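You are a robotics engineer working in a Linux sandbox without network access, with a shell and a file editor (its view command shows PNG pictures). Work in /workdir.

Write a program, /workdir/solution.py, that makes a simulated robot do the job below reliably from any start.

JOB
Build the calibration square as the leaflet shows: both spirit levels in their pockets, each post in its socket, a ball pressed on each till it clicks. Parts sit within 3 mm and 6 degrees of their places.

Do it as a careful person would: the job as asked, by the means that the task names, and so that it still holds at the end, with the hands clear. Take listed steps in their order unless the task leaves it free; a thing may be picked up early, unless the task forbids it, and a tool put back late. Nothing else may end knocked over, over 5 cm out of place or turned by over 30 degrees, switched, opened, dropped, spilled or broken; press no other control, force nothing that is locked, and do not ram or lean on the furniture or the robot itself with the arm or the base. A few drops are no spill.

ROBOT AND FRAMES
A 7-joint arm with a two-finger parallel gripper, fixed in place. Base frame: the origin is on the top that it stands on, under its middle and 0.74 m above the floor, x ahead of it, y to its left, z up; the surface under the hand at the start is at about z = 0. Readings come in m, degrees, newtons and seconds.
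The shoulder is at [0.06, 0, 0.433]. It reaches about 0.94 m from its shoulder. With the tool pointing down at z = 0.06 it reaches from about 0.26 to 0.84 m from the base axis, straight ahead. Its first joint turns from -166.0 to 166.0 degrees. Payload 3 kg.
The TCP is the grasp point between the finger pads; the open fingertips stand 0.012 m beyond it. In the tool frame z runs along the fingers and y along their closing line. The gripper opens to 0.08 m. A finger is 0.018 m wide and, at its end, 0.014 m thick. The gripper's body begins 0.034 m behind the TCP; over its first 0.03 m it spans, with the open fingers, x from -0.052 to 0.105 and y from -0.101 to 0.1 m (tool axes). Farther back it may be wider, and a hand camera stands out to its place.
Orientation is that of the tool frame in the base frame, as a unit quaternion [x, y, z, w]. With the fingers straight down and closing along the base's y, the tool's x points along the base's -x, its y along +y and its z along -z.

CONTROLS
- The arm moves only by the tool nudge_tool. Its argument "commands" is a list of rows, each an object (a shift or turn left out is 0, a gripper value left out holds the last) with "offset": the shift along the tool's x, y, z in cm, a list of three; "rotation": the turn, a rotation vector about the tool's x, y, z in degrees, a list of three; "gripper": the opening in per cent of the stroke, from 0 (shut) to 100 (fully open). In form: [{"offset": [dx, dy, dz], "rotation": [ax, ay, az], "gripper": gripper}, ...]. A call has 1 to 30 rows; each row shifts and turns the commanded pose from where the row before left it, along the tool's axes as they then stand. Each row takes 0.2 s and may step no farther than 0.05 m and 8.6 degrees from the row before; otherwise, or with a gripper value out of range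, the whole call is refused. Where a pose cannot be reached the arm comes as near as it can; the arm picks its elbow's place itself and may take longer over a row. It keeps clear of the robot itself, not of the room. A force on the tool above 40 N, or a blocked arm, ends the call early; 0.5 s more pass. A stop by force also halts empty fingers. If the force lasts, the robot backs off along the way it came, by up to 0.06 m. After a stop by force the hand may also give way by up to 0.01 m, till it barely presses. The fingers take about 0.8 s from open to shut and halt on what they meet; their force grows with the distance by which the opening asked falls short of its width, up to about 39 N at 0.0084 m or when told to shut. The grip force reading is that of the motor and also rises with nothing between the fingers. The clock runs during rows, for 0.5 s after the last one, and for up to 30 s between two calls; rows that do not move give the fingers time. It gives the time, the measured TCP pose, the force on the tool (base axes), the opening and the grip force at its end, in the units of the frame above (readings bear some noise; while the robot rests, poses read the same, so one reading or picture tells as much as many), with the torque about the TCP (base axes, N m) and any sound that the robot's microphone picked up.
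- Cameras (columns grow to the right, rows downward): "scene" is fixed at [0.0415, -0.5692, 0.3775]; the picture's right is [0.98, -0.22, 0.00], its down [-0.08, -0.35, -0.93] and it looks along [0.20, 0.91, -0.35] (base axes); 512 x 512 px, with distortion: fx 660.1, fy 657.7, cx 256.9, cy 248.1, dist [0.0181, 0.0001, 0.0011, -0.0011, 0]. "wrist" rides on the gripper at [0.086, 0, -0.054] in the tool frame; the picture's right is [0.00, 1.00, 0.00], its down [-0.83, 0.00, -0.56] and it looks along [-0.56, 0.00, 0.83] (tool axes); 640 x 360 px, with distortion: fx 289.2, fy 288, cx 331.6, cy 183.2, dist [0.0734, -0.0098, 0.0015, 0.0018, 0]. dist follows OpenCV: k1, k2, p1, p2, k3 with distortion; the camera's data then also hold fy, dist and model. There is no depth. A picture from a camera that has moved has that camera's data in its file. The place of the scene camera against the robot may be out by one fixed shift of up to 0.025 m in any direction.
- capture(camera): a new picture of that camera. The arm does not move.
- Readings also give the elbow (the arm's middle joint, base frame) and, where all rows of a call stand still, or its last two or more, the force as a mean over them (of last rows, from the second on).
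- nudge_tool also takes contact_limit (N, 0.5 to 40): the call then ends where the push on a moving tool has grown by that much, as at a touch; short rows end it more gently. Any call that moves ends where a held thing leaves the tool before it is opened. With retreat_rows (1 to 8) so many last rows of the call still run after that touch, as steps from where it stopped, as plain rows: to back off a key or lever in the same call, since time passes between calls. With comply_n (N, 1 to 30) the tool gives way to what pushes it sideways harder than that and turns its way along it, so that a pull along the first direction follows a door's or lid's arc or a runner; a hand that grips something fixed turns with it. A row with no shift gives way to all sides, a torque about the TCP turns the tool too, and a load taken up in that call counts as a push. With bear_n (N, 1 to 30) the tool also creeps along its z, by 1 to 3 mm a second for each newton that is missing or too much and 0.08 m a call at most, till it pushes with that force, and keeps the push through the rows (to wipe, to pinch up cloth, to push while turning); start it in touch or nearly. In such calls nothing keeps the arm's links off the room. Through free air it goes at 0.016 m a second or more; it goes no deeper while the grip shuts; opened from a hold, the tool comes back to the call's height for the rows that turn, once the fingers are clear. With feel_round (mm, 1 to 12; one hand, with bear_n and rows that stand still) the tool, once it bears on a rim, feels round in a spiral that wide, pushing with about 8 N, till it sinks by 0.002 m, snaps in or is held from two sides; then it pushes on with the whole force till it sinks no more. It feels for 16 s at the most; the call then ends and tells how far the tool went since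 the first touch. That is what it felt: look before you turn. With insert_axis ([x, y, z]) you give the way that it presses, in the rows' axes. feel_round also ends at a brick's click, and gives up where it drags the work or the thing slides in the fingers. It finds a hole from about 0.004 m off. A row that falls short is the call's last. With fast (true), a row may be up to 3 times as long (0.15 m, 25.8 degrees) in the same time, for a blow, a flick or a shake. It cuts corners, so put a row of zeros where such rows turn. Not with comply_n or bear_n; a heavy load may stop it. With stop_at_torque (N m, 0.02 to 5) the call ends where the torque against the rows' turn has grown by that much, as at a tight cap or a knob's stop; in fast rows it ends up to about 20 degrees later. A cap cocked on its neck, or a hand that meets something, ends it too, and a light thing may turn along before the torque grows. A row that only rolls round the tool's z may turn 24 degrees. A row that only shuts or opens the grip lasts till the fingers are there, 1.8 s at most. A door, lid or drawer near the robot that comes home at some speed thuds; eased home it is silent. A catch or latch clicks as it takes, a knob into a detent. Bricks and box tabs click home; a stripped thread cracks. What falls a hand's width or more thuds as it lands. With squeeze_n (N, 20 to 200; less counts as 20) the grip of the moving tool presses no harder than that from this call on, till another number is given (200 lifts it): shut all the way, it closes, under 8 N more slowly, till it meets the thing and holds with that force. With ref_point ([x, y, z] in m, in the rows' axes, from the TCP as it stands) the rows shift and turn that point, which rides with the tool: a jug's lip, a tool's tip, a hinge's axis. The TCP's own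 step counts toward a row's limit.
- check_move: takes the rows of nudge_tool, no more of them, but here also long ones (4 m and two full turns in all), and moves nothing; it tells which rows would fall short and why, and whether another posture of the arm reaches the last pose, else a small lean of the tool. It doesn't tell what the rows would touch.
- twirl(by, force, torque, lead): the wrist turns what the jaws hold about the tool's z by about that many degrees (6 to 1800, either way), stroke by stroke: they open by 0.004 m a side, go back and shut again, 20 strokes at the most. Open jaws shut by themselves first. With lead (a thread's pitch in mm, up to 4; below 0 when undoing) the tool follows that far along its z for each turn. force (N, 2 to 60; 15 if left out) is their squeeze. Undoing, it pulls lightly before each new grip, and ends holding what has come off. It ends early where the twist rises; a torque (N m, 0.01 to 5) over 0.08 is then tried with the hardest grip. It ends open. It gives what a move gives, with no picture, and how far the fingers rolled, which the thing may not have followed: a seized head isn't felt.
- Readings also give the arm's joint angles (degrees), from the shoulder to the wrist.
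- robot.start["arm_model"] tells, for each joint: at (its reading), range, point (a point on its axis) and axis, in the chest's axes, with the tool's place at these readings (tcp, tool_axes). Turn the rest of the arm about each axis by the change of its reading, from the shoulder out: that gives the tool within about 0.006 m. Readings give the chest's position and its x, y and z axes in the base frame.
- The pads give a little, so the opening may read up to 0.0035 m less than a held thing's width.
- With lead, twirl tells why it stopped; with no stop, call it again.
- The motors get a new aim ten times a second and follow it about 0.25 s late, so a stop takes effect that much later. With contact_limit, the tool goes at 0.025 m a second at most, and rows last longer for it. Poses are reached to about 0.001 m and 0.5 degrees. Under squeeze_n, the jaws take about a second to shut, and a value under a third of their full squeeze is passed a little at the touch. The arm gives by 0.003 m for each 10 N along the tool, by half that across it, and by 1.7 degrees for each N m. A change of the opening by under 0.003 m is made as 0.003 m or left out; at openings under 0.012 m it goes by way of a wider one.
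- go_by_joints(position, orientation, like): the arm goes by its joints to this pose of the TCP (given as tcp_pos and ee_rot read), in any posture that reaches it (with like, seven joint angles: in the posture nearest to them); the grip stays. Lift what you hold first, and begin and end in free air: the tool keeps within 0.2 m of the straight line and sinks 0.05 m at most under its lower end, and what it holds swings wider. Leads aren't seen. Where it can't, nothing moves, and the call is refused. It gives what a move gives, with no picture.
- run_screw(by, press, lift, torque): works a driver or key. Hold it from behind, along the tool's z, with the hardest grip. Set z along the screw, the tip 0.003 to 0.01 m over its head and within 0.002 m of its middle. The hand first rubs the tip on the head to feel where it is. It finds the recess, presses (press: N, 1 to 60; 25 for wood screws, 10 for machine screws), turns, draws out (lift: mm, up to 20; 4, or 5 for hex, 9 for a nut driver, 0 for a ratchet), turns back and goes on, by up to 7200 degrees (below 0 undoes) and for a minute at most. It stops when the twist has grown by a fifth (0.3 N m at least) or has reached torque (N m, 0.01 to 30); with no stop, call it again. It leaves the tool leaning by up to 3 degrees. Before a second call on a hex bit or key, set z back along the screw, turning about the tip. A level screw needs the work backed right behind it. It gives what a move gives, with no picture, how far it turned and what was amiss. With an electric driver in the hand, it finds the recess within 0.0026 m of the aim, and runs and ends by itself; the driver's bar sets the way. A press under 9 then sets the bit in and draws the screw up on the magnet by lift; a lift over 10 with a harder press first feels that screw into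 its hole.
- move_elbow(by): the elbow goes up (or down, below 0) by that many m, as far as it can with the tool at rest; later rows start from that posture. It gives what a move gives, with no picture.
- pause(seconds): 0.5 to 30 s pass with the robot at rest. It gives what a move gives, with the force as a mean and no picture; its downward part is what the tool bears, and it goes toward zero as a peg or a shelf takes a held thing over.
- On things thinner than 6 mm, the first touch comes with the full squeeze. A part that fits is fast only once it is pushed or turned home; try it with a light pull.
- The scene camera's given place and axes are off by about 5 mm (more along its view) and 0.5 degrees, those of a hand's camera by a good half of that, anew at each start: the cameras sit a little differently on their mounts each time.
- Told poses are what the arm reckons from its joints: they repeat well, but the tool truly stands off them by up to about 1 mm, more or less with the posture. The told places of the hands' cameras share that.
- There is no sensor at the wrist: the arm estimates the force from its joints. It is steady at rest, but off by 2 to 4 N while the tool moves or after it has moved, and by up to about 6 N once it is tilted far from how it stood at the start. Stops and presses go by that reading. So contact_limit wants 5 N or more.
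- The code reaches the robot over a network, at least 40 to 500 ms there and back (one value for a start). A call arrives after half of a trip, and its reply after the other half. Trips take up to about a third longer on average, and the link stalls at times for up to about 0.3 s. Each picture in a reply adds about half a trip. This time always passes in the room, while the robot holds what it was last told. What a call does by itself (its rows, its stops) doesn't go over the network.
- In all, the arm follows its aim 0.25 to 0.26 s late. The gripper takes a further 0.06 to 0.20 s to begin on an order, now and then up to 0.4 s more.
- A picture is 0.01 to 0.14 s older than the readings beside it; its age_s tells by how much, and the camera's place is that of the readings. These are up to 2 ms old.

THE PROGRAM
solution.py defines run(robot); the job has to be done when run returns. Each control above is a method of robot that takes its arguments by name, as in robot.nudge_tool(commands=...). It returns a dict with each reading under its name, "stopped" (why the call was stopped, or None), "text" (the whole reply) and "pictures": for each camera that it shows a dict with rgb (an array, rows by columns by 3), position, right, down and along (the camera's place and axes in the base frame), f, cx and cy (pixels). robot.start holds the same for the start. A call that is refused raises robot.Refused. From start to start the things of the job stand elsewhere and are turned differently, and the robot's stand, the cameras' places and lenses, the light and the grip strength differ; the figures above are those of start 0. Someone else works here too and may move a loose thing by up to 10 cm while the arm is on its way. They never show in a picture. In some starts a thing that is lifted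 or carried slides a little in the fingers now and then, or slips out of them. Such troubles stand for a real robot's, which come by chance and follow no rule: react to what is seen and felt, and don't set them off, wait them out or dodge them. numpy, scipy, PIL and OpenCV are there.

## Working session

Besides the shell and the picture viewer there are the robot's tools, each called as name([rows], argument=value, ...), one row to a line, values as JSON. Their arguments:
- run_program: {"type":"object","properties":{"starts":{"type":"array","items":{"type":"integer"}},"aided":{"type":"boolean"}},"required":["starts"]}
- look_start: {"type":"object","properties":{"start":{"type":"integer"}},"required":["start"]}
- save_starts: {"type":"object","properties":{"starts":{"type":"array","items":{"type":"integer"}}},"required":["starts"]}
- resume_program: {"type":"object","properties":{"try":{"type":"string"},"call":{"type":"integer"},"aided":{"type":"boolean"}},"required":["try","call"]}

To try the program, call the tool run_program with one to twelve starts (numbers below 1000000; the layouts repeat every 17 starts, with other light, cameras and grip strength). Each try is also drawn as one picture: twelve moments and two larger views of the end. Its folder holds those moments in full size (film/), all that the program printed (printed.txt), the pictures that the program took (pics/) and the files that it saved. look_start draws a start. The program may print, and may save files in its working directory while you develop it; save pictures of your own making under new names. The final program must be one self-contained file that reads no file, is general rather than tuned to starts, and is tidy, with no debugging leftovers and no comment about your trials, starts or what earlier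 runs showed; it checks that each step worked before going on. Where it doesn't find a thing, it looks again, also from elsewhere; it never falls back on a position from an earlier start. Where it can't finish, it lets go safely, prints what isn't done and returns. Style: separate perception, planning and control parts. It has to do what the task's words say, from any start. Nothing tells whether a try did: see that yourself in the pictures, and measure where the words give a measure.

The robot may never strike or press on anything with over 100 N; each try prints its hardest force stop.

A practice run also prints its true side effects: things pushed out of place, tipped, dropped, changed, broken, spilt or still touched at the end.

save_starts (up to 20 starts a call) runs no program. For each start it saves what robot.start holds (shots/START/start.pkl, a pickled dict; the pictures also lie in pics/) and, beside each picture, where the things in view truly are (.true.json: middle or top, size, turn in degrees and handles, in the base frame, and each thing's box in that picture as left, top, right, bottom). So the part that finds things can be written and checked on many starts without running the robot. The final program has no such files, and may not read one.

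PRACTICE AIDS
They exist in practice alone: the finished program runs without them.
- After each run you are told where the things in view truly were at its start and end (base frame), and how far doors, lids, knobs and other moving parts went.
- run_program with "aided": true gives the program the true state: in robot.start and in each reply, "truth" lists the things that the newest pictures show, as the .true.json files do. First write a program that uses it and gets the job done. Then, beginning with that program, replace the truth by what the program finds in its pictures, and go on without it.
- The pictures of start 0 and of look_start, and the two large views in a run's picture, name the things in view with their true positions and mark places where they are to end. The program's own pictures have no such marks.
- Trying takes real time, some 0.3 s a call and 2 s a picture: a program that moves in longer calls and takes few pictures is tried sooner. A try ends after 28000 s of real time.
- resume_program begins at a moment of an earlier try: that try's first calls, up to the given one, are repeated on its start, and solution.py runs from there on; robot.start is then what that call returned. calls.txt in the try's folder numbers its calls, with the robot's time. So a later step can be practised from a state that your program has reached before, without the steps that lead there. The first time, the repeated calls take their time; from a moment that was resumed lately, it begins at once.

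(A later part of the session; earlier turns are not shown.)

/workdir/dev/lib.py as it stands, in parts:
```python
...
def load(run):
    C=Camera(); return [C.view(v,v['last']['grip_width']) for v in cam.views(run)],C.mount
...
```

```bash
cd /workdir/dev; cat src/50_control.py src/52_hand.py
```

```text
# =============================================================================================
# Control
# =============================================================================================

class Setback(Exception):
    """A step did not work out; the job looks at how things stand and tries again. `blame` adds to the cost of the way taken."""
    blame = 3.0


class Mismatch(Setback):
    """Things have been seen to lie otherwise than planned; the job only has to plan anew."""
    blame = 0.0


class Unreachable(Mismatch):
    """The arm cannot go the way that was planned."""
    blame = np.inf


class Arm:
    """The robot's controls in terms of tool poses in the base frame."""

    MAX_ROWS = 30

    def __init__(self, robot):
        self.robot = robot
        self.reply = robot.start
        self.aim = self.tool
        self.camera = Camera()
        self.clicks = 0

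    @property
    def tool(self):
        return pose(self.reply["tcp_pos"], Rotation.from_quat(self.reply["ee_rot"]).as_rotvec())

    @property
    def joints(self):
        return np.radians(self.reply["joint angles"])

    @property
    def opening(self):
        return self.reply["grip_width"]

    @property
    def force(self):
        return np.array(self.reply.get("mean force", self.reply["ft_force"]))

    def _send(self, control, **arguments):
        """Makes one call; tells whether it ran to its end."""
        try:
            self.reply = getattr(self.robot, control)(**arguments)
        except self.robot.Refused as refusal:
            raise Unreachable(f"the robot refused: {refusal}") from None
        self.clicks += sum(line.startswith("heard") and ("snap" in line or "click" in line) for line in self.reply["text"].splitlines())
        return not self.reply["stopped"] and "out of reach" not in self.reply["text"]

    def look(self):
        """A new view. It also tells where the tool is, more finely than the readings; later moves count from there."""
        view = self.camera.view(self.robot.capture(camera="wrist")["pictures"]["wrist"], self.opening)
        self.aim = view.tool
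        return view

    def follow(self, route, goal):
        """Goes by the joints through the postures of a route, in short legs, and ends at the pose `goal`."""
        stops = [self.joints]
        for posture in route:
            legs = int(np.ceil(np.max(np.abs(posture - stops[-1]) / np.radians([45, 35, 60, 45, 90, 60, 200]))))
            if np.abs(posture - stops[-1]).max() > np.radians(1):
                stops += list(np.linspace(stops[-1], posture, legs + 1)[1:])
        tools = [link_frames(posture)[-1] for posture in stops[1:-1]] + [goal]
        for posture, tool in zip(stops[1:] or stops, tools):
            arrived = self._send("go_by_joints", position=tool[:3, 3].tolist(), like=np.degrees(posture).tolist(),
                                 orientation=Rotation.from_matrix(tool[:3, :3]).as_quat().tolist())
            self.aim = tool if arrived else self.tool
            if not arrived:
                raise Setback(f"the arm stopped on its way: {self.reply['stopped']}")

    def _rows(self, goals, step):
        rows = []
        for start, goal in zip([self.aim, *goals], goals):
            turn, shift = turn_between(start, goal), goal[:3, 3] - start[:3, 3]
            count = int(max(1, np.ceil(np.linalg.norm(shift) / step), np.ceil(np.linalg.norm(turn) / np.radians(5))))
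            rows += [{"offset": (100 * shift / count @ (start @ pose(turn=turn * k / count))[:3, :3]).tolist(),
                      "rotation": np.degrees(turn / count).tolist()} for k in range(count)]
        return rows

    def can_slide(self, *goals):
        return "would fall short: row" not in self.robot.check_move(commands=self._rows(goals, 0.015)[:self.MAX_ROWS])["text"]

    def slide(self, *goals, step=0.015, touch=None):
        """Moves the tool along straight lines, `step` per row; tells whether it got through untouched."""
        rows, limit = self._rows(goals, step), {} if touch is None else {"contact_limit": touch}
        for first in range(0, len(rows), self.MAX_ROWS):
            if not self._send("nudge_tool", commands=rows[first:first + self.MAX_ROWS], **limit):
                self.aim = self.tool
                return False
        self.aim = goals[-1]
        return True

    def feel_round(self):
        """Bears down lightly and feels round in a spiral till the held part sinks into its hole."""
        self.slide(shifted(self.aim, -0.001 * UP))
        self._send("nudge_tool", commands=[{}] * 5, bear_n=4, feel_round=4, insert_axis=(-UP @ self.aim[:3, :3]).tolist())
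        self.aim = self.tool

    def grip(self, opening):
        self._send("nudge_tool", commands=[{"gripper": 100 * min(opening / STROKE, 1)}])


class Hand:
    """Takes parts and puts them in, steering by the wrist camera. Each step raises a Setback if it did not work."""

    NEAR = 0.25
    TOUCH, BUMP, HARDEST_PRESS = 6.0, 10.0, 34.0
    HOPS = 0.0015 * np.array([(1, 0), (-1, 0), (0, 1), (0, -1), (1, 1), (1, -1), (-1, 1), (-1, -1), (2, 0), (-2, 0)])
    ROUTE_MARGINS = (0.024, 0.015, 0.008)
    SAFE_HEIGHT = 0.2

    def __init__(self, arm, world):
        self.arm, self.world = arm, world
        self.way = None

    def travel(self, joints, tool):
        for margin in self.ROUTE_MARGINS:
            route = plan_route(self.arm.joints, joints, hand_boxes(self.world, self.arm.opening), obstacles(self.world), margin)
            if route is not None:
                return self.arm.follow(route, tool)
        raise Unreachable("there is no free route")

    def rise(self):
        """Goes up to where the hand is over all parts, wherever they may be."""
        if self.arm.tool[2, 3] < self.SAFE_HEIGHT - 0.01:
            joints = raised_posture(self.arm.joints, self.SAFE_HEIGHT)
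            self.travel(joints, link_frames(joints)[-1])

    def look(self):
        """A view past the held part, whose seat in the fingers is measured anew."""
        self.check_hold()
        view, hold = self.arm.look(), self.world.hold
        if hold is not None:
            fit = fit_hold(view, hold)
            hold.offset = fit.pose if fit.support > 0.3 else hold.offset
        return view.past(hold)

    def check_hold(self):
        hold = self.world.hold
        if hold is not None and self.arm.opening < hold.width / 2:
            hold.part.last_seen, self.world.hold = self.arm.tool[:3, 3], None
            raise Setback(f"the {hold.part.name} slipped out of the fingers")

    def _expect(self, things, view):
        """Sees that these things are still where they were."""
        gone = [thing for thing in things if is_gone(self.world, thing, view)]
        for thing in gone:
            if thing.place is None:
                thing.forget()
        if gone:
            raise Setback(f"the {gone[0].name} is no longer where it was")

    def _arrive(self, way):
        """Goes to the hover of a way, and sees there that the loose things round it have not been moved."""
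        self.travel(way.joints, way.stop(1))
        self.way, view = way, self.look()
        loose = [thing for thing in self.world.things if thing.pose is not None and thing.place is None and thing is not self.world.leaflet]
        self._expect([thing for thing in loose if np.linalg.norm(thing.middle - way.tool[:3, 3]) < 0.2], view)
        if not self.arm.can_slide(way.stop(0), way.tool):
            raise Unreachable("the arm cannot go down here")
        return view

    def _lower(self, *goals):
        if not self.arm.slide(*goals, touch=self.BUMP):
            self.check_hold()
            raise Setback("the hand met something on its way down")

    def _follow(self, thing, views):
        """Tracks a thing; gives the motion that carries its old pose into the new one."""
        before, fit = thing.pose, track(self.world, thing, views)
        if fit.support < 0.25:
            if thing.place is None:
                thing.forget()
            raise Setback(f"the {thing.name} is not where it seemed to be")
        thing.pose = fit.pose
        if thing is self.world.frame:
            self.world.settle()
        return fit.pose @ inverse(before)

    def _steer(self, tool):
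        """Moves the end of the present way, as long as its plan still holds."""
        if gap_between(tool, self.way.tool) > 0.007 or np.linalg.norm(turn_between(tool, self.way.tool)) > np.radians(8):
            raise Mismatch("things lie otherwise than planned")
        self.way = replace(self.way, tool=tool)

    def take(self, way):
        arm, part = self.arm, way.hold.part
        arm.grip(way.opening)
        views = [self._arrive(way)]
        self._steer(self._follow(part, views) @ self.way.tool)
        self._lower(self.way.stop(self.NEAR))
        views.append(self.look())
        self._expect([part], views[-1])
        self._steer(self._follow(part, views) @ self.way.tool)
        if not lies_as_thought(self.world, part, views):
            raise Mismatch(f"the {part.name} is turned otherwise than it seemed")
        self._lower(self.way.stop(0), self.way.tool)
        views.append(self.look())
        self._steer(self._follow(part, views) @ self.way.tool)
        miss = (inverse(arm.aim) @ self.way.tool)[:3, 3]
        if abs(miss[1]) > 0.0006:
            self._lower(arm.aim @ pose(miss[1] * EY))
        offset = inverse(arm.aim) @ self.way.tool @ way.hold.offset
        arm.grip(0)
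        if not -0.004 < arm.opening - way.hold.width < 0.003:
            part.forget()
            raise Setback(f"the fingers did not shut on the {part.name}")
        part.pose, self.world.hold = None, replace(way.hold, offset=offset)
        self.back_off()
        self.look()

    def put(self, way):
        place, hold, part = way.place, self.world.hold, way.hold.part
        seat = inverse(place.pose) @ way.tool @ way.hold.offset
        views = [self._arrive(way)]
        for share in (self.NEAR, 0, None):
            if place.holder is not None:
                self._expect([place.holder], views[-1])
                self._follow(place.holder, views)
            self._steer(place.pose @ seat @ inverse(hold.offset))
            if share is not None:
                self._lower(self.way.stop(share))
                views.append(self.look())
        hold.chances -= 1
        self._insert(part, place)
        self.arm.grip(way.opening)
        part.pose, self.world.hold = place.pose @ seat, None
        if part in place.parts:
            part.pose, part.place = place.pose, place
        self.back_off()
        if part.place is place and sits_at(self.world, part, place, self.look()) is False:
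            raise Setback(f"the {part.name} does not seem to sit right")

    def _insert(self, part, place):
        """Lowers the held part till it stands, feeling for the hole if it stands too high; a ball is then pressed onto its pin."""
        arm, seat, clicks = self.arm, self.way.tool, self.arm.clicks
        bottom = shifted(seat, -0.002 * UP if place.depth > 0.005 else 0)

        def sunk():
            self.check_hold()
            return arm.tool[2, 3] - seat[2, 3] < (min(0.8 * place.depth, 0.006) if place.depth else 0.004)

        arm.slide(bottom, step=0.0015, touch=self.TOUCH)
        if part.kind == "ball" and place.depth:
            first_touch, ahead = arm.aim, flat_pose(0, 0, 0, yaw_of(seat))[:3, :2]
            for hop in self.HOPS:
                if sunk():
                    break
                over = shifted(first_touch, ahead @ hop + 0.003 * UP)
                arm.slide(shifted(arm.aim, 0.003 * UP), over, step=0.002)
                arm.slide(shifted(over, (bottom - over)[2, 3] * UP), step=0.002, touch=self.TOUCH)
        elif place.depth and not sunk():
            arm.feel_round()
        if not sunk():
            raise Setback(f"the {part.name} did not go in")
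        if part.kind == "ball" and place.depth:
            self._press(clicks)

    def _press(self, clicks_before):
        """Presses straight down, a little harder each time, till it clicks. The arm gives twice as much along the tool as across."""
        arm = self.arm
        axes = arm.aim[:3, :3]
        push = -0.002 * axes @ ((0.5, 0.5, 1) * (UP @ axes))
        for _ in range(10):
            if arm.clicks > clicks_before or arm.force[2] > self.HARDEST_PRESS or not arm.slide(shifted(arm.aim, push)):
                break
        if arm.clicks == clicks_before:
            raise Setback("the ball did not click")

    def back_off(self):
        """Goes back along the present way to its hover, with the fingers open unless they hold a part."""
        way, self.way, arm = self.way, None, self.arm
        if way is not None:
            if self.world.hold is None and arm.opening < way.opening - 0.003:
                arm.grip(way.opening)
            rise = way.stop(0)[2, 3] - arm.aim[2, 3]
            arm.slide(*([shifted(arm.aim, rise * UP)] if rise > 0 else []), way.stop(1), step=0.008)
        self.check_hold()
```

```bash
cd /workdir/dev; cat src/60_job.py src/42_looking.py src/34_tracking.py
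```

```text
# =============================================================================================
# The job
# =============================================================================================

class Job:
    """Looks the table over, fills the places in the leaflet's order, and checks the work."""

    LOOKS_A_ROUND, ROUNDS = 3, 6
    TRIES_A_PLACE = 15

    def __init__(self, robot):
        self.arm, self.world = Arm(robot), World()
        self.hand = Hand(self.arm, self.world)
        self.avoided = []
        self.tries = dict.fromkeys(self.world.places, 0)
        self.once_filled = set()

    @contextmanager
    def noting_setbacks(self, doing):
        try:
            yield
        except Setback as setback:
            print(f"{doing}: {setback}.")

    def survey(self):
        """Looks all round from high up, then from wherever that tells most."""
        views, tools = [self.arm.look()], panorama(self.arm.tool)
        self.arm.slide(shifted(self.arm.aim, (tools[0] - self.arm.aim)[:3, 3]), step=0.04)
        for tool, joints, reached in zip(tools, *solve_joints(np.array(tools))):
            with self.noting_setbacks("Looking round"):
                if reached:
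                    self.arm.follow([joints], tool)
                    views.append(self.arm.look())
        update_world(self.world, views, calibrate=True)
        self.search([], self.world.things, views)

    def search(self, hints, wanted, survey_views=None):
        """Looks from one new place after another, near the hints first, till the wanted things and those just lost are found."""
        world, arm, surveying = self.world, self.arm, survey_views is not None
        if world.hold is None and arm.opening < STROKE - 0.005:
            arm.grip(STROKE)
        views = survey_views or [arm.look().past(world.hold)]
        for done in range(self.ROUNDS):
            lost = [thing for thing in world.missing if thing in wanted or thing.last_seen is not None]
            if done > surveying and not lost:
                break
            where = hints + [thing.last_seen for thing in lost if thing.last_seen is not None]
            for lookout in plan_looks(world, views, where if done < self.ROUNDS // 2 else [], arm.joints, self.LOOKS_A_ROUND):
                with self.noting_setbacks("Looking round"):
                    self.hand.travel(lookout.joints, lookout.tool)
                    views.append(self.hand.look())
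            update_world(world, views, calibrate=surveying)
        for thing in world.things:
            thing.last_seen = None

    def open_places(self):
        """The places that are still to fill and whose holders stand ready, in their order."""
        return [place for place in self.world.places if place.occupant is None and place.ready and self.tries[place] < self.TRIES_A_PLACE]

    def work_at(self, place):
        """Brings a part to the place, or a step nearer to it."""
        world = self.world
        if world.hold is None:
            way = plan_pick(world, place, self.avoided)
            if way is None:
                self.tries[place] += self.TRIES_A_PLACE // 3
                raise Setback("no part for it is in reach")
            self.attempt(self.hand.take, way)
        way = way_to_put(world, world.hold, place, self.avoided) if world.hold.part in place.parts else None
        if way is not None:
            self.attempt(self.hand.put, way)
        else:
            self.set_down()
            self.search([self.arm.tool[:3, 3]], [])

    def set_down(self):
        way = way_to_stopover(self.world, self.world.hold, free_spots(self.world), self.avoided)
        if way is None:
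            raise Setback("there is nowhere to put the part")
        self.attempt(self.hand.put, way)
        self.avoided.append((way.tool, Setback.blame))

    def attempt(self, step, way):
        """Takes a step along a way; a way that fails is shunned from then on."""
        try:
            step(way)
        except Setback as setback:
            self.avoided.append((way.tool, setback.blame))
            raise

    def build(self):
        """Fills the open places. One that was given up is tried again when another has been filled, for that may have made room."""
        while self.open_places():
            place = self.open_places()[0]
            self.tries[place] += 1
            try:
                self.work_at(place)
            except Setback as setback:
                print(f"At {place.name}: {setback}.")
                self.recover(place, setback)
            if place.occupant is not None and place not in self.once_filled:
                self.once_filled.add(place)
                self.tries = {other: min(count, 2 * self.TRIES_A_PLACE // 3) for other, count in self.tries.items()}

    def recover(self, place, setback):
        """Backs off and, unless all is plain, looks how things stand."""
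        spot = self.arm.tool[:3, 3]
        with self.noting_setbacks("Backing off"):
            self.hand.back_off()
            if isinstance(setback, Mismatch):
                return
            self.hand.rise()
        self.search([spot], place.parts + [place.holder])

    def let_go(self):
        """Sets down whatever is still in the hand, and takes the hand away."""
        for _ in range(3):
            with self.noting_setbacks("Letting go"):
                self.hand.back_off()
                if self.world.hold is not None:
                    self.set_down()
                self.hand.rise()
                return

    def run(self):
        self.survey()
        while self.open_places():
            self.build()
            self.search([place.occupant.middle for place in self.world.places if place.occupant and place.ready], [])
        self.let_go()
        for place in self.world.places:
            if place.occupant is None or not place.ready:
                print(f"Not done: {place.name}.")


def run(robot):
    Job(robot).run()
# ----- Where to look -----

UNSEEN_ROOM = Boxes.spanning(((-1.2, 1.2), (-1.2, 1.2), (0, 0.28)))
LOOKOUT_HEIGHT = 0.38
FULL_COVER = 1.2

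Lookout = namedtuple("Lookout", "tool joints cover")


def obstacles(world):
    """What the arm has to keep clear of; till the tall leaflet is found, that is all the room near the table."""
    return world.solids() if world.leaflet.pose is not None else UNSEEN_ROOM


def hand_boxes(world, opening):
    return PALM + finger_boxes(opening) + (world.hold.body if world.hold else Boxes())


def panorama(tool):
    """Tool poses that turn the camera all round, high over the place where the tool is."""
    position = np.append(tool[:2, 3], max(tool[2, 3], LOOKOUT_HEIGHT))
    heading = np.arctan2(position[1], position[0] - SHOULDER[0])
    return [tool_pose(position, heading + np.radians(turn), np.radians(5)) for turn in (95, 180, 270, 360)]


def cover(view, points, blockers):
    """How much a view tells of each point on the table."""
    return view.sees(points, blockers, border=12) * np.minimum(sharpness(view.eye, points), 0.6 * FULL_COVER)


def lookouts(world, centre):
    """Free tool poses round `centre` from which to view the table, and their joints."""
    reach, heights = (0.2, [LOOKOUT_HEIGHT]) if world.leaflet.pose is None else (0.42, [0.22, 0.34])
    spots = np.vstack([ground_grid(centre, reach, 0.1, z).reshape(-1, 3) for z in heights])
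    radius = np.linalg.norm((spots - SHOULDER)[:, :2], axis=1)
    spots = spots[(np.linalg.norm((spots - centre)[:, :2], axis=1) < reach + 0.01) & (radius > 0.3) & (radius < 0.72)]
    if world.leaflet.pose is not None:
        spots = spots[apply(inverse(world.leaflet.pose), spots)[:, 1] < 0]
    tools = np.array([tool_pose(spot, np.radians(yaw), np.radians(12)) for spot in spots for yaw in range(0, 360, 60)])
    joints, reached = solve_joints(tools)
    free = reached & (body_clearance(joints, hand_boxes(world, STROKE), obstacles(world)) >= ROOMY) & (posture_cost(joints) < 1.5)
    return tools[free], joints[free]


def plan_looks(world, views, hints, joints, count):
    """The next few lookouts: those that add most to what the views tell of the places where things are likely."""
    centre = world.frame.pose[:3, 3] if world.frame.pose is not None else views[0].tool[:3, 3]
    known = np.array([thing.middle for thing in world.things if thing.pose is not None and thing is not world.leaflet] + [centre])
    points = ground_grid(centre, 0.72, 0.04, 0.01).reshape(-1, 3)
    points = points[within_reach(points)]

    def nearness(anchors, width):
        return np.exp(-np.linalg.norm((points[:, None] - anchors)[..., :2], axis=2).min(1) ** 2 / (2 * width ** 2))

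    interest = 0.3 * nearness(centre[None], 0.3) + nearness(known, 0.1) + (12 * nearness(np.array(hints), 0.08) if hints else 0)
    doubtful = [part.middle for part in world.parts if part.pose is not None and part.place is None and not hints]
    points, interest = np.vstack([points, *doubtful]), np.append(interest, np.full(len(doubtful), 12.0))
    if world.leaflet.pose is None:
        points, interest = np.vstack([points, circle(0.38, 0.13, centre[:2])]), np.append(interest, np.full(32, 10.0))
    points, interest = points[interest > 0.05], interest[interest > 0.05]
    blockers = world.tall_solids()
    covered = sum(cover(view, points, blockers) for view in views)
    options = [Lookout(tool, posture, cover(views[0].from_tool(tool), points, blockers)) for tool, posture in zip(*lookouts(world, centre))]
    eyes, chosen = [view.eye for view in views], []

    def worth(option):
        eye = (option.tool @ CAMERA_IN_TOOL)[:3, 3]
        gain = interest @ (np.exp(-2 * covered / FULL_COVER) * (1 - np.exp(-2 * option.cover / FULL_COVER)))
        return gain * min(1.0, np.linalg.norm(eyes - eye, axis=1).min() / 0.08) / (1 + 0.04 * np.abs(option.joints - joints).sum())

    while options and len(chosen) < count:
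        chosen.append(max(options, key=worth))
        covered, joints = covered + chosen[-1].cover, chosen[-1].joints
        eyes.append((chosen[-1].tool @ CAMERA_IN_TOOL)[:3, 3])
    return chosen


# ----- Keeping the world up to date -----

def refit(world, thing, views, guess):
    """A thing's fit to the views near the pose `guess`, or None if they show too little of that place."""
    blockers, middle = occluders(world, thing), apply(guess, thing.body.poses[0, :3, 3])
    showing = views if thing is world.frame else best_views(views, middle, blockers, 4 if thing in world.parts else 12)
    if sum(sharpness(view.eye, middle) for view in showing) < 0.5:
        return None
    if thing in world.parts:
        fit = fit_part(world, thing, showing, guess)
    else:
        fit = fit_outlines(showing, thing.outlines, flat_pose(*guess[:2, 3], 0, yaw_of(guess)), [0.004, 0.004, 0.0003, 0, 0, 0.03], blockers, (5, 3, 2))
    return fit if fit.seen * len(showing) > 0.35 else None


def check_thing(world, thing, views):
    """Refines a thing's pose from the views that show it; forgets the pose if they show that it is not there."""
    fit = refit(world, thing, views, thing.pose)
    if fit is None:
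        return
    if fit.support < {"ball": BALL_LIKE, "level": 0.6, "post": 0.5}.get(thing.kind, 0.4):
        thing.forget()
    elif thing in world.parts:
        thing.pose = turned_as_seen(world, thing, best_views(views, thing.middle, occluders(world, thing), 4), fit.pose)
    else:
        thing.pose = fit.pose


def sits_at(world, part, place, view):
    """Whether one view shows the part within 3 mm and 6 degrees of the place; None if it cannot tell."""
    fit = refit(world, part, [view], place.holder.pose @ place.offset)
    if fit is None:
        return None
    askew = np.linalg.norm(turn_between(place.pose, fit.pose)) if part.kind == "level" else lean_of(fit.pose)
    least_support, reach = {"level": (0.85, 0.003), "post": (0.35, 0.003), "ball": (0.35, 0.005)}[part.kind]
    return fit.support > least_support and gap_between(fit.pose, place.pose) < reach and askew < np.radians(6)


def check_place(world, place, views):
    """Frees a place that the views show without its part, and notes a missing part that they show in it."""
    part = place.occupant or next((part for part in place.parts if part in world.missing and part.last_seen is not None), None)
    if part is None or not place.ready or any(other.pose is not None and other is not part and gap_between(other.pose, place.pose) < 0.01 for other in place.parts):
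        return
    showing = best_views(views, place.pose[:3, 3], occluders(world, part), 4)
    verdicts = [sits_at(world, part, place, view) for view in showing]
    if part.place is place and verdicts.count(False) >= 2 and verdicts.count(True) <= (part.kind == "level"):
        part.forget()
    elif part.place is None and verdicts.count(True) > max(1, verdicts.count(False)):
        part.pose = turned_as_seen(world, part, showing, place.pose)
        part.place = place if part.kind != "ball" and lean_of(part.pose) < 0.1 else None


def update_world(world, views, calibrate=False):
    """Checks the known things against fresh views and looks in them for the others."""
    if world.frame.pose is not None and not calibrate:
        check_thing(world, world.frame, views)
    if world.frame.pose is None or calibrate:
        find_frame(world, views, calibrate)
    if world.frame.pose is None:
        return
    if world.leaflet.pose is None:
        find_leaflet(world, views)
    world.settle()
    for thing in [world.post_board, world.ball_board] + world.parts:
        if thing.pose is not None and thing.place is None:
            check_thing(world, thing, views)
    for place in world.places:
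        check_place(world, place, views)
    if world.post_board.pose is None or world.ball_board.pose is None:
        find_boards(world, views)
    for part in sorted(world.levels + list(world.posts.values()), key=lambda part: -POST_LENGTH.get(part.colour, 0)):
        if part in world.missing:
            find_coloured(world, part, views)
    world.settle()
    lost_balls = [ball for ball in world.balls if ball in world.missing]
    if lost_balls:
        find_balls(world, lost_balls, views)


def is_gone(world, thing, view):
    """Whether this view plainly does not show a thing where it was."""
    fit = refit(world, thing, [view], thing.pose)
    return fit is not None and fit.support < (0.35 if thing.kind == "ball" else 0.25)


def track(world, thing, views):
    """A finer fit of the thing that the hand is nearing, to the views from its way. It keeps its spin about its own axis."""
    start, blockers = thing.pose, occluders(world, thing)
    if thing.kind == "ball":
        rough = fit_part(world, thing, views[:2], start)
        fine = fit_outlines(views[1:], thing.outlines[:1], rough.pose, [0.001] * 3 + [0] * 3, blockers, (4, 2.5, 2)) if views[1:] else rough
        return rough._replace(pose=fine.pose)
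    flat = thing not in world.parts or (thing.kind == "level" and np.abs(start[2, 1:3]).max() > 0.999)
    turns = [0, 0, 0.05] if flat else [0.015, 0.015, 0] if lean_of(start) < np.radians(8) else [0.03, 0.03, 0.05]
    return fit_outlines(views, thing.outlines[:1] if thing in world.parts else thing.outlines, start,
                        [0.003, 0.003, 0.001] + turns, blockers, (7, 4, 2.5, 2))


def lies_as_thought(world, part, views):
    """Whether these near views agree on which side a part turns up. If not, the part's pose is put right."""
    seen = turned_as_seen(world, part, views, part.pose)
    agree = seen[:3, 2] @ part.pose[:3, 2] > np.cos(np.radians(25))
    part.pose = part.pose if agree else seen
    return agree


def fit_hold(view, hold):
    """How a part now sits between the fingers, and the support for that. It may have moved along its length, or slid down and turned."""
    part, start, closing = hold.part, view.tool @ hold.offset, view.tool[:3, 1]
    outlines, swivel = part.outlines if part.kind == "ball" else part.outlines[:1], 0.02 * (part.kind == "level")

    def fit_along(way, shifts, loose, turn, reaches):
        ahead = unit(np.cross(closing, way))
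        axes = np.column_stack([ahead, closing, np.cross(ahead, closing)])
        return best_fit(fit_outlines([view], outlines, shifted(start, shift * axes[:, 2]), [0.0004, 0.001, loose, 0.02, turn, swivel],
                                     reaches=reaches, axes=axes) for shift in shifts)

    fit = fit_along(view.tool[:3, 2], [0], 0.0004, 0.015, (7, 4, 2.5, 2))
    unsure = fit.support < 0.5 or np.linalg.norm((inverse(view.tool) @ fit.pose - hold.offset)[:3:2, 3]) > 0.001
    if unsure or fit.support < 0.92:
        down = -start[:3, 2] if hold.offset[2, 2] < -0.6 else view.tool[:3, 2]
        moved = fit_along(down, np.arange(0, FINGERTIP + (0.016 if part.kind == "post" else 0), 0.003), 0.003, 0.08, (10, 6, 4, 2.5, 2))
        length = start[:3, 0 if part.kind == "level" else 2]
        if part.kind != "ball" and abs(length @ closing) < 0.5:
            shifted_fit = fit_along(length, np.arange(-0.012, 0.013, 0.004), 0.003, 0.015, (7, 4, 2.5, 2))
            moved = shifted_fit if shifted_fit.support > moved.support + 0.06 else moved
        fit = moved if moved.support > fit.support + (-0.05 if unsure else 0.06) else fit
    return fit._replace(pose=inverse(view.tool) @ fit.pose)
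```

```bash
cd /workdir/dev; sed -n 150,412p src/10_geometry.py; cat d6.py
```

```text
STAND = Boxes.spanning(((-0.2, 0.151), (-0.122, 0.217), (0.068, 0.101)),
                       ((-0.1, 0.1), (-0.1, 0.1), (0, 0.07)),
                       ((-0.1, 0.08), (-0.097, 0.097), (0.1, 0.22)),
                       ((-0.2, -0.11), (0.12, 0.21), (0.1, 1.2))) \
    + Boxes([flat_pose(SHOULDER[0], 0, 0.3, yaw) for yaw in np.radians([0, 45, 90, 135])], 4 * [(0.073, 0.031, 0.2)])
FOREARM = {3: Boxes.spanning(((-0.138, 0.055), (-0.055, 0.124), (-0.055, 0.111))),
           4: Boxes.spanning(((-0.055, 0.055), (-0.055, 0.13), (-0.265, 0.052))),
           5: Boxes.spanning(((-0.048, 0.132), (-0.051, 0.082), (-0.044, 0.056)))}
PALM = Boxes.spanning(((-0.0205, 0.0205), (-0.102, 0.102), (-0.046, -0.034)),
                      ((-0.025, 0.025), (-0.103, 0.103), (-0.066, -0.046)),
                      ((-0.031, 0.031), (-0.103, 0.103), (-0.11, -0.066)),
                      ((-0.052, -0.02), (-0.016, 0.016), (-0.082, -0.038)),
                      ((-0.044, 0.044), (-0.095, 0.095), (-0.15, -0.1)),
                      ((-0.046, 0.046), (-0.046, 0.046), (-0.26, -0.15))) \
    + Boxes([pose((0.088, 0, -0.064), np.radians(-34.2) * EY), pose((0.055, 0, -0.08), np.radians(-22) * EY)],
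            [(0.015, 0.016, 0.012), (0.028, 0.006, 0.005)])


def finger_boxes(opening):
    spans = []
    for side in (-1, 1):
        pad = side * opening / 2
        spans += [((-0.009, 0.009), (pad, pad + side * 0.0145), (-0.011, FINGERTIP)),
                  ((-0.01, 0.01), (pad + side * 0.005, pad + side * 0.02), (-0.021, -0.011)),
                  ((-0.0105, 0.0105), (pad + side * 0.01, pad + side * 0.0265), (-0.036, -0.021))]
    return Boxes.spanning(*spans)


def link_frames(joints):
    """The poses of the seven links and of the tool, (..., 8, 4, 4), at these joint readings."""
    theta = np.asarray(joints) * JOINT_SIGN + JOINT_ZERO
    T, frames = pose(SHOULDER), []
    for k, (a, d, alpha) in enumerate(LINKS):
        spin = np.tile(np.eye(4), theta.shape[:-1] + (1, 1))
        spin[..., 0, 0] = spin[..., 1, 1] = np.cos(theta[..., k])
        spin[..., 1, 0] = np.sin(theta[..., k])
        spin[..., 0, 1] = -spin[..., 1, 0]
        spin[..., 2, 3] = d
        T = T @ (pose((a, 0, 0), np.radians(alpha) * EX) @ spin)
        frames.append(T)
    return np.stack(frames + [T @ pose((0, 0, WRIST_TO_TCP), np.radians(135) * UP)], axis=-3)


# ----- The things on the table -----

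def circle(radius, z, centre=(0, 0), count=32):
    angles = np.arange(count) * 2 * np.pi / count
    return np.column_stack([centre[0] + radius * np.cos(angles), centre[1] + radius * np.sin(angles), np.full(count, z)])


def rod(radius, low, high):
    return np.vstack([circle(radius, low), circle(radius, high)])


def directions(count):
    """Unit vectors spread evenly over all directions."""
    k = np.arange(count) + 0.5
    z, angle = 1 - 2 * k / count, k * np.pi * (3 - 5 ** 0.5)
    return np.column_stack([np.sqrt(1 - z * z) * np.cos(angle), np.sqrt(1 - z * z) * np.sin(angle), z])


def rounded_box(half, radius):
    return (np.array(list(product((-1, 1), repeat=3)))[:, None] * (np.array(half) - radius) + radius * directions(60)).reshape(-1, 3)


def cylinder_boxes(radius, low, high):
    return Boxes.spanning(((-radius, radius), (-radius, radius), (low, high)))


Outline = namedtuple("Outline", "points shade")


@dataclass(eq=False)
class Thing:
    """Something on the table: convex outlines, front ones first, to find it by, and boxes to keep clear of."""
    name: str
    kind: str
    colour: str
    outlines: list
    body: Boxes
    pose: np.ndarray = None
    place: object = None
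    last_seen: np.ndarray = None

    @property
    def middle(self):
        return apply(self.pose, self.body.poses[0, :3, 3])

    def bottom_at(self, T):
        return min(apply(T, outline.points)[:, 2].min() for outline in self.outlines)

    def forget(self):
        self.last_seen, self.pose, self.place = self.middle, None, None


# The frame's origin is on the table under the corner socket; x runs along the long arm.
BAR_TOP, RIM_TOP, SOCKET_TOP = 0.018, 0.025, 0.032
SOCKETS = {"red": (0, 0), "yellow": (0.095, 0), "blue": (0, 0.135), "green": (0.22, 0)}
POCKETS = (flat_pose(0.1577, 0, BAR_TOP, 0), flat_pose(0, 0.0677, BAR_TOP, np.pi / 2))
FRAME_BARS = Boxes.spanning(((-0.018, 0.238), (-0.018, 0.018), (0, BAR_TOP)), ((-0.018, 0.018), (-0.018, 0.153), (0, BAR_TOP)))
POCKET_RIM = Boxes.spanning(((-0.0235, 0.0235), (-0.011, 0.011), (0, RIM_TOP - BAR_TOP)))


def make_frame():
    outlines = [Outline(circle(radius, SOCKET_TOP, centre), shade)
                for centre in SOCKETS.values() for radius, shade in ((0.0042, "dark"), (0.011, "light"))]
    outlines += [Outline(POCKET_RIM.at(pocket).corners()[0, 1::2], "light") for pocket in POCKETS]
    sockets = [cylinder_boxes(0.011, BAR_TOP, SOCKET_TOP).at(pose((x, y, 0))) for x, y in SOCKETS.values()]
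    return Thing("frame", "frame", "dark", outlines, sum(sockets + [POCKET_RIM.at(pocket) for pocket in POCKETS], FRAME_BARS))


# A board's origin is on the table under its middle; it has four holes or pins in a row.
POST_BOARD_TOP, BALL_BOARD_TOP = 0.02, 0.012
BOARD_STATIONS = (-0.075, -0.025, 0.025, 0.075)


def make_board(name, half_width, top, pin_height):
    plank = Boxes.spanning(((-0.105, 0.105), (-half_width, half_width), (0, top)))
    pins = [cylinder_boxes(0.0022, top, top + pin_height).at(pose((x, 0, 0))) for x in BOARD_STATIONS if pin_height]
    return Thing(name, "board", "wood", [Outline(plank.corners()[0], "wood")], sum(pins, plank))


# The leaflet's origin is where the middle of its page would meet the table; it leans back toward y and the wall.
LEAFLET_SLOPE, LEAFLET_WIDTH, LEAFLET_START, LEAFLET_END = np.radians(60), 0.42, 0.0075, 0.3045


def make_leaflet():
    slope, half = pose(turn=LEAFLET_SLOPE * EX), LEAFLET_WIDTH / 2
    page = apply(slope, [(x, y, 0) for x in (-half, half) for y in (LEAFLET_START, LEAFLET_END)])
    panel = Boxes.spanning(((-half, half), (0.004, LEAFLET_END), (-0.006, 0))).at(slope)
    return Thing("leaflet", "leaflet", "light", [Outline(page, "any")], panel + Boxes.spanning(((-half, half), (0.11, 0.2), (0, 0.18))))


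def wall_behind(leaflet):
    """The room in which the wall may stand: behind the leaflet, somewhat askew to it, and clear of the robot's stand."""
    slab, stand = Boxes.spanning(((-1.2, 1.2), (0, 0.6), (-0.1, 1.2))), STAND.corners().reshape(-1, 3)
    for distance in (0.24, 0.28, 0.32):
        walls = [slab.at(leaflet @ flat_pose(0, distance, 0, yaw)) for yaw in np.radians(np.arange(-14, 15))]
        walls = [wall for wall in walls if wall.distance(stand).min() > 0.03]
        if walls:
            return walls[0] + walls[-1]
    return Boxes()


# A post's origin is on its lower shoulder, a level's and a ball's in the middle; z is up when they are seated.
POST_LENGTH = {"red": 0.03, "yellow": 0.07, "blue": 0.09, "green": 0.05}
POST_RADIUS, SPIGOT, PIN = 0.006, 0.013, 0.007
LEVEL_HALF = np.array([0.02, 0.0075, 0.0075])
BALL_RADIUS, BALL_HEIGHT, COLLAR_RADIUS = 0.0095, 0.0105, 0.0055


def make_post(colour):
    rods = ((POST_RADIUS, 0, POST_LENGTH[colour]), (0.0038, -SPIGOT, 0), (0.0022, POST_LENGTH[colour], POST_LENGTH[colour] + PIN))
    outlines = [Outline(rod(*size), shade) for size, shade in zip(rods, (colour, "any", "any"))]
    return Thing(f"{colour} post", "post", colour, outlines, sum((cylinder_boxes(*size) for size in rods), Boxes()))


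def make_level():
    return Thing("spirit level", "level", "lime", [Outline(rounded_box(LEVEL_HALF, 0.001), "lime")], Boxes([pose()], [LEVEL_HALF]))


def make_ball():
    outlines = [Outline(BALL_RADIUS * directions(900), "any"), Outline(rod(COLLAR_RADIUS, -BALL_HEIGHT, -0.0077), "dark")]
    return Thing("ball", "ball", "grey", outlines, cylinder_boxes(0.009, -0.0095, 0.0095))


@dataclass
class Hold:
    """A part between the fingers, its pose in the tool's frame, and how often it may be tried in its place before it is gripped anew."""
    part: Thing
    offset: np.ndarray
    chances: int = 2

    @property
    def width(self):
        if self.part.kind == "level":
            return 2 * LEVEL_HALF[np.abs(self.offset[1, :3]).argmax()]
        if self.part.kind == "post":
            return SPIGOT + POST_LENGTH[self.part.colour] + PIN if abs(self.offset[1, 2]) > 0.7 else 2 * POST_RADIUS
        return 2 * BALL_RADIUS

    @property
    def body(self):
        return self.part.body.at(self.offset)


@dataclass(eq=False)
class Place:
    """Where one of some parts is to sit: at `offset` on its holder, or on the table if it has none, and how deep it goes in."""
    name: str
    parts: list
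    holder: Thing
    offset: np.ndarray
    depth: float

    @property
    def pose(self):
        if self.holder is None:
            return self.offset
        seat = self.holder.pose @ self.offset
        return flat_pose(*seat[:3, 3], yaw_of(seat))

    @property
    def occupant(self):
        return next((part for part in self.parts if part.place is self), None)

    @property
    def ready(self):
        """Whether its holder has been found, and is seated if it is a part."""
        return self.holder.pose is not None and (self.holder.kind == "frame" or self.holder.place is not None)


class World:
    """What is known of the things on the table. A thing's pose is None while its place is not known."""

    def __init__(self):
        self.frame, self.leaflet = make_frame(), make_leaflet()
        self.post_board = make_board("post board", 0.025, POST_BOARD_TOP, 0)
        self.ball_board = make_board("ball board", 0.02, BALL_BOARD_TOP, 0.006)
        self.levels = [make_level() for _ in POCKETS]
        self.posts = {colour: make_post(colour) for colour in SOCKETS}
        self.balls = [make_ball() for _ in SOCKETS]
        self.parts = self.levels + list(self.posts.values()) + self.balls
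        self.things = [self.frame, self.leaflet, self.post_board, self.ball_board] + self.parts
        self.places = self._leaflet_steps()
        self.wall = Boxes()
        self.hold = None

    def _leaflet_steps(self):
        """The places to fill, in the leaflet's order. The balls go on the short posts first, for room."""
        places = [Place(f"the level in the {arm} arm", self.levels, self.frame, pocket @ pose((LEVEL_HALF[2] + 0.0005) * UP), 0.004)
                  for arm, pocket in zip(("long", "short"), POCKETS)]
        places += [Place(f"the {colour} post", [self.posts[colour]], self.frame, pose((*socket, SOCKET_TOP)), SPIGOT)
                   for colour, socket in SOCKETS.items()]
        return places + [Place(f"the ball on the {colour} post", self.balls, self.posts[colour], pose((length + BALL_HEIGHT) * UP), PIN)
                         for colour, length in sorted(POST_LENGTH.items(), key=lambda item: item[1])]

    @property
    def missing(self):
        held = self.hold and self.hold.part
        return [thing for thing in self.things if thing.pose is None and thing.place is None and thing is not held]

    def settle(self):
        """Puts the seated parts where their holders now carry them."""
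        for place in self.places:
            if place.occupant is not None:
                place.occupant.pose = None if place.holder.pose is None else place.holder.pose @ place.offset

    def solids(self, *left_out):
        """The boxes of the wall and of all things whose places are known."""
        return sum((thing.body.at(thing.pose) for thing in self.things if thing.pose is not None and thing not in left_out), self.wall)

    def tall_solids(self):
        return STAND + self.solids(self.frame, self.post_board, self.ball_board, *self.parts)

    def floor_under(self, points):
        """The height of the table, the board or the frame's bar under each point."""
        floor, ground = np.zeros(len(points)), points * (1, 1, 0)
        for thing, top in ((self.ball_board, BALL_BOARD_TOP), (self.post_board, POST_BOARD_TOP), (self.frame, BAR_TOP)):
            if thing.pose is not None:
                floor[thing.body.at(thing.pose).distance(ground + 0.005 * UP) == 0] = top
        return floor
from st import *
from collections import Counter
for call in (186,268):
    W,d=state('021_start44',call); p=min((b for b in W.balls if b.pose is not None),key=lambda b:np.linalg.norm(b.pose[:2,3]-(.487,.126))); print(call,p.pose[:3,3],np.degrees(lean_of(p.pose)),apply(inverse(W.frame.pose),p.pose[:3,3]))
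    ways=sum(ways_to_take(W,p,[]),[]); print(len(ways),[desc(w)[:60] for w in sorted(ways,key=lambda w:w.cost)[:3]])
    G=list(grasps(p)); tools=np.array([g.tool for g in G]); S=W.solids(p)
    f=np.array([clearance(finger_boxes(g.opening).at(g.tool[None]),S)[0] for g in G]); parts=np.array([clearance(Boxes(PALM.poses[k:k+1],PALM.halves[k:k+1]).at(tools),S) for k in range(len(PALM.halves))])
    ok=f>.0005; print('fingers ok',ok.sum(),'of',len(G))
    for k in np.flatnonzero(ok)[np.argsort(-parts.min(0)[ok])[:4]]: print('  yaw %d tilt %d'%(np.degrees(yaw_of(tools[k])),np.degrees(np.arcsin(tools[k][2,0]))),(parts[:,k]*1e3).round(1),'finger %.1f'%(f[k]*1e3))
```

```bash
cd /workdir/dev; cat sl2.py; ls ../runs | tail -40 | tr '\n' ' '; OMP_NUM_THREADS=1 timeout 500 python sl2.py $(ls ../runs | grep -E '^0(1[4-9]|2[0-9])') 2>&1 | tail -40
```

```text
# where dropped parts ended
import pickle,sys,numpy as np
np.set_printoptions(precision=3,suppress=True,linewidth=170)
for run in sys.argv[1:]:
    L=pickle.load(open(f'/workdir/runs/{run}/log.pkl','rb'))
    R=[(i,n,k,r) for i,(n,k,r) in enumerate(L) if 'grip_width' in r and n not in('capture','check_move')]
    for j,(i,n,k,r) in enumerate(R[1:],1):
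        p=R[j-1][3]
        if n=='nudge_tool' and k['commands'][0].get('gripper')==0: p0=np.array(r['tcp_pos']); i0=i
        if p['grip_width']>.008 and r['grip_width']<.006 and not (n=='nudge_tool' and 'gripper' in k['commands'][0]) or ('left the tool' in str(r['stopped']) and r['grip_width']>=.006):
            before=[t for q in L[:i0] for t in q[2].get('truth') or []]
            held=min((t for t in before[::-1] if 'board' not in t['name'] and 'frame' not in t['name']),key=lambda t:round(np.linalg.norm((np.array(t['centre'])-p0)[:2]),2))
            old=[np.array(t['centre']) for t in before if t['name']==held['name']]
            new=[t for q in L[i+1:i+45] for t in q[2].get('truth') or [] if t['name']==held['name'] and ('post' in t['name'] or min(np.linalg.norm(o-t['centre']) for o in old)>.004)]
            at=np.array(r['tcp_pos'])
            print(run[:3]+'_'+run[9:],i,n[:5],held['name'][:11].ljust(11),'h %.2f'%at[2],'at',at[:2],*(['-> ',np.array(new[0]['centre']),'tilt',new[0]['tilt'],'dist %.2f'%np.linalg.norm((new[0]['centre']-at)[:2])] if new else ['not seen']))
012_start12 013_start12 014_start12 015_start11 015_start12 016_start0 016_start1 016_start2 016_start3 016_start4 016_start5 017_start0 018_start10 018_start11 018_start6 018_start7 018_start8 018_start9 019_start12 019_start13 019_start14 019_start15 019_start16 019_start9 020_start0 020_start15 020_start2 020_start35 020_start37 020_start38 020_start40 020_start5 021_start35 021_start40 021_start41 021_start42 021_start43 021_start44 021_start45 021_start5 Traceback (most recent call last):
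  File "/workdir/dev/sl2.py", line 5, in <module>
    L=pickle.load(open(f'/workdir/runs/{run}/log.pkl','rb'))
                  ~~~~^^^^^^^^^^^^^^^^^^^^^^^^^^^^^^^^^^^^^
FileNotFoundError: [Errno 2] No such file or directory: '/workdir/runs/014_start12/log.pkl'
```

```bash
cd /workdir/dev; OMP_NUM_THREADS=1 timeout 550 python sl2.py $(cd ../runs; ls -d 01[6-9]*/log.pkl 02*/log.pkl | cut -d/ -f1) 2>&1 | tail -40; df -h /workdir | tail -1
```

```text
016_1 115 nudge red post    h 0.09 at [0.315 0.331] ->  [0.313 0.331 0.032] tilt 3 dist 0.00
016_2 192 go_by marker ball h 0.15 at [0.696 0.224] ->  [0.417 0.258 0.01 ] tilt 142 dist 0.28
016_4 228 go_by marker ball h 0.14 at [0.34 0.36] ->  [0.336 0.359 0.01 ] tilt 0 dist 0.00
016_5 113 nudge red post    h 0.17 at [ 0.766 -0.203] ->  [ 0.767 -0.202  0.168] tilt 1 dist 0.00
018_6 83 go_by red post    h 0.18 at [0.569 0.232] ->  [0.574 0.237 0.025] tilt 0 dist 0.01
018_9 484 nudge marker ball h 0.13 at [0.403 0.013] ->  [0.438 0.001 0.022] tilt 142 dist 0.04
019_15 197 nudge marker ball h 0.19 at [ 0.115 -0.266] ->  [ 0.127 -0.249  0.027] tilt 90 dist 0.02
019_16 110 nudge spirit leve h 0.06 at [0.871 0.04 ] ->  [0.895 0.031 0.008] tilt 0 dist 0.03
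019_16 228 nudge green post  h 0.12 at [0.322 0.324] ->  [0.319 0.246 0.006] tilt 90 dist 0.08
019_16 249 go_by green post  h 0.13 at [0.422 0.262] ->  [0.445 0.273 0.006] tilt 90 dist 0.03
019_16 269 nudge green post  h 0.12 at [0.409 0.294] ->  [0.451 0.274 0.006] tilt 90 dist 0.05
019_16 297 nudge green post  h 0.03 at [0.557 0.28 ] ->  [0.537 0.269 0.006] tilt 90 dist 0.02
020_2 36 nudge spirit leve h 0.14 at [0.672 0.162] ->  [0.697 0.141 0.008] tilt 90 dist 0.03
020_2 253 go_by spirit leve h 0.13 at [0.533 0.235] ->  [0.439 0.175 0.008] tilt 90 dist 0.11
020_2 282 go_by spirit leve h 0.13 at [0.57 0.2 ] ->  [0.552 0.194 0.008] tilt 0 dist 0.02
020_35 101 nudge yellow post h 0.21 at [0.198 0.325] ->  [0.203 0.326 0.065] tilt 2 dist 0.01
020_35 123 go_by yellow post h 0.22 at [0.251 0.297] ->  [0.275 0.258 0.006] tilt 90 dist 0.05
020_35 172 nudge yellow post h 0.09 at [0.627 0.209] ->  [0.597 0.213 0.006] tilt 90 dist 0.03
020_35 191 nudge yellow post h 0.06 at [0.574 0.213] ->  [0.591 0.213 0.006] tilt 90 dist 0.02
020_35 361 nudge yellow post h 0.08 at [0.656 0.226] ->  [0.65  0.222 0.006] tilt 90 dist 0.01
020_35 459 go_by green post  h 0.19 at [0.404 0.285] ->  [0.489 0.313 0.006] tilt 90 dist 0.09
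020_35 679 nudge green post  h 0.04 at [0.633 0.187] ->  [0.616 0.198 0.006] tilt 90 dist 0.02
020_35 839 go_by marker ball h 0.24 at [0.61  0.233] ->  [0.593 0.222 0.01 ] tilt 117 dist 0.02
020_38 176 nudge marker ball h 0.08 at [0.29  0.326] ->  [0.315 0.369 0.01 ] tilt 117 dist 0.05
020_38 496 nudge marker ball h 0.11 at [0.665 0.195] ->  [0.667 0.199 0.01 ] tilt 117 dist 0.00
020_5 173 go_by green post  h 0.20 at [ 0.638 -0.101] ->  [ 0.802 -0.112  0.006] tilt 90 dist 0.16
021_35 170 go_by marker ball h 0.15 at [0.739 0.21 ] ->  [0.867 0.184 0.01 ] tilt 143 dist 0.13
021_42 242 go_by marker ball h 0.19 at [ 0.689 -0.134] ->  [ 0.521 -0.643 -0.727] tilt 99 dist 0.54
021_42 329 go_by marker ball h 0.16 at [ 0.735 -0.237] ->  [ 1.069 -0.426  0.01 ] tilt 117 dist 0.38
021_43 135 nudge blue post   h 0.14 at [0.691 0.427] ->  [0.69  0.428 0.062] tilt 3 dist 0.00
021_44 177 go_by marker ball h 0.16 at [0.488 0.132] ->  [0.487 0.126 0.01 ] tilt 0 dist 0.01
021_5 158 nudge blue post   h 0.19 at [ 0.809 -0.165] ->  [ 0.854 -0.353  0.006] tilt 90 dist 0.19
/dev/vda        252G  5.0G   77G   7% /
```

```bash
cd /workdir/dev; cat > sp.py <<'E'
import pickle,sys,numpy as np
L=pickle.load(open('/workdir/runs/021_start40/log.pkl','rb'))
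R=[(n,k,r) for n,k,r in L if 'clock' in r and 'tcp_pos' in r]
out=[]
for (n0,k0,r0),(n,k,r) in zip(R,R[1:]):
    if n=='go_by_joints' and n0=='go_by_joints':
        dq=np.abs(np.array(r['joint angles'])-r0['joint angles'])
        out.append((r['clock']-r0['clock'],np.linalg.norm(np.array(r['tcp_pos'])-r0['tcp_pos']),dq[:4].max(),dq[4:].max()))
for o in sorted(out)[::2]: print('%.2fs %.3fm  %.0f %.0f'%o)
print(R[-1][2]['clock'])
E
python sp.py; cat tr.sh; cat logwrap.py | head -60
```

```text
1.00s 0.025m  5 4
1.40s 0.069m  18 16
1.50s 0.171m  23 9
1.60s 0.100m  15 16
1.80s 0.120m  31 33
1.80s 0.206m  30 13
1.80s 0.101m  9 12
1.90s 0.204m  31 14
1.90s 0.205m  39 16
2.00s 0.141m  25 12
2.00s 0.175m  41 17
2.10s 0.136m  33 17
2.20s 0.188m  30 12
2.50s 0.228m  30 14
3.00s 0.191m  33 87
3.20s 0.001m  4 84
3.30s 0.125m  22 102
10.40s 0.228m  39 98
536.7
#!/bin/bash
# tr.sh run from to
awk -v a=$2 -v b=$3 '$1>=a && $1<=b' ../runs/$1/trace.txt | grep -v "sits_at.*None" | cut -c1-${4:-140}
import pickle, time, traceback
class Logged:
    def __init__(s,r): s._r=r; s.start=r.start; s.Refused=r.Refused; s.log=[('start',{},r.start)]
    def __getattr__(s,n):
        f=getattr(s._r,n)
        def call(**k):
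            try: r=f(**k)
            except s.Refused as e:
                s.log.append((n,k,{'refused':str(e)})); raise
            s.log.append((n,k,r))
            if len(s.log)>MAXCALLS: raise RuntimeError('too many calls')
            return r
        return call
MAXCALLS=1100
TRACE=[]
def tr(*a): TRACE.append('%4d '%(len(LOG.log)-1)+' '.join(map(str,a)))
def mm(v): return np.round(np.asarray(v)*1e3,1)
def dg(v): return np.round(np.degrees(v),1)
def spy(owner,name,after):
    f=owner[name] if isinstance(owner,dict) else getattr(owner,name)
    def g(*a,**k):
        t=time.process_time()
        try: r=f(*a,**k)
        except Setback as e: tr(name,'SETBACK',e); raise
        o=after(r,*a,**k)
        if o: tr(name,o,'' if time.process_time()-t<2 else '(%.0fs)'%(time.process_time()-t))
        return r
    if isinstance(owner,dict): owner[name]=g
    else: setattr(owner,name,g)
def dway(w): return 'None' if w is None else '%s c%.1f at %s yaw %d tilt %d open %d rise %d -> %s'%(w.hold.part.name,w.cost,w.tool[:3,3].round(3),dg(yaw_of(w.tool)),dg(np.arcsin(w.tool[2,0])),w.opening*1e3,dg(np.arccos(min(1,w.rise[2]/HOVER))),w.place and w.place.name)
G=globals()
spy(G,'track',lambda r,w,t,v:'%s n%d sup %.2f seen %.2f d %s turn %s'%(t.name,len(v),r.support,r.seen,mm((r.pose-t.pose)[:3,3]),dg(turn_between(t.pose,r.pose))))
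spy(G,'fit_hold',lambda r,v,h:'sup %.2f seen %.2f d %s turn %s'%(r.support,r.seen,mm((r.pose-h.offset)[:3,3]),dg(h.offset[:3,:3]@turn_between(h.offset,r.pose))))
spy(G,'update_world',lambda r,w,v,**k:'%d views missing %s'%(len(v),[t.name for t in w.missing]))
spy(G,'is_gone',lambda r,w,t,v:r and t.name)
spy(Thing,'forget',lambda r,s:s.name)
spy(Arm,'feel_round',lambda r,s:str(s.reply['stopped'])[:90])
spy(G,'plan_pick',lambda r,*a:dway(r))
spy(Hand,'take',lambda r,s,w:'done width %.1f'%(s.arm.opening*1e3))
spy(Hand,'put',lambda r,s,w:'done '+dway(w))
spy(Hand,'_insert',lambda r,s,p,pl:'off %s F %s'%(mm((s.arm.tool-s.way.tool)[:3,3]),s.arm.force))
_run=run
def run(robot):
    global LOG
    L=LOG=Logged(robot); t=time.time()
    try: _run(L)
    except Exception: print(traceback.format_exc()[-900:])
    finally:
        for n,k,r in L.log:
            for p in r.get('pictures',{}).values(): p['rgb']=cv2.imencode('.png',p['rgb'])[1]
        pickle.dump(L.log,open('log.pkl','wb')); open('trace.txt','w').write('\n'.join(TRACE)+'\n')
        print('real %.0f s cpu %.0f s calls %d'%(time.time()-t,time.process_time(),len(L.log)))
```

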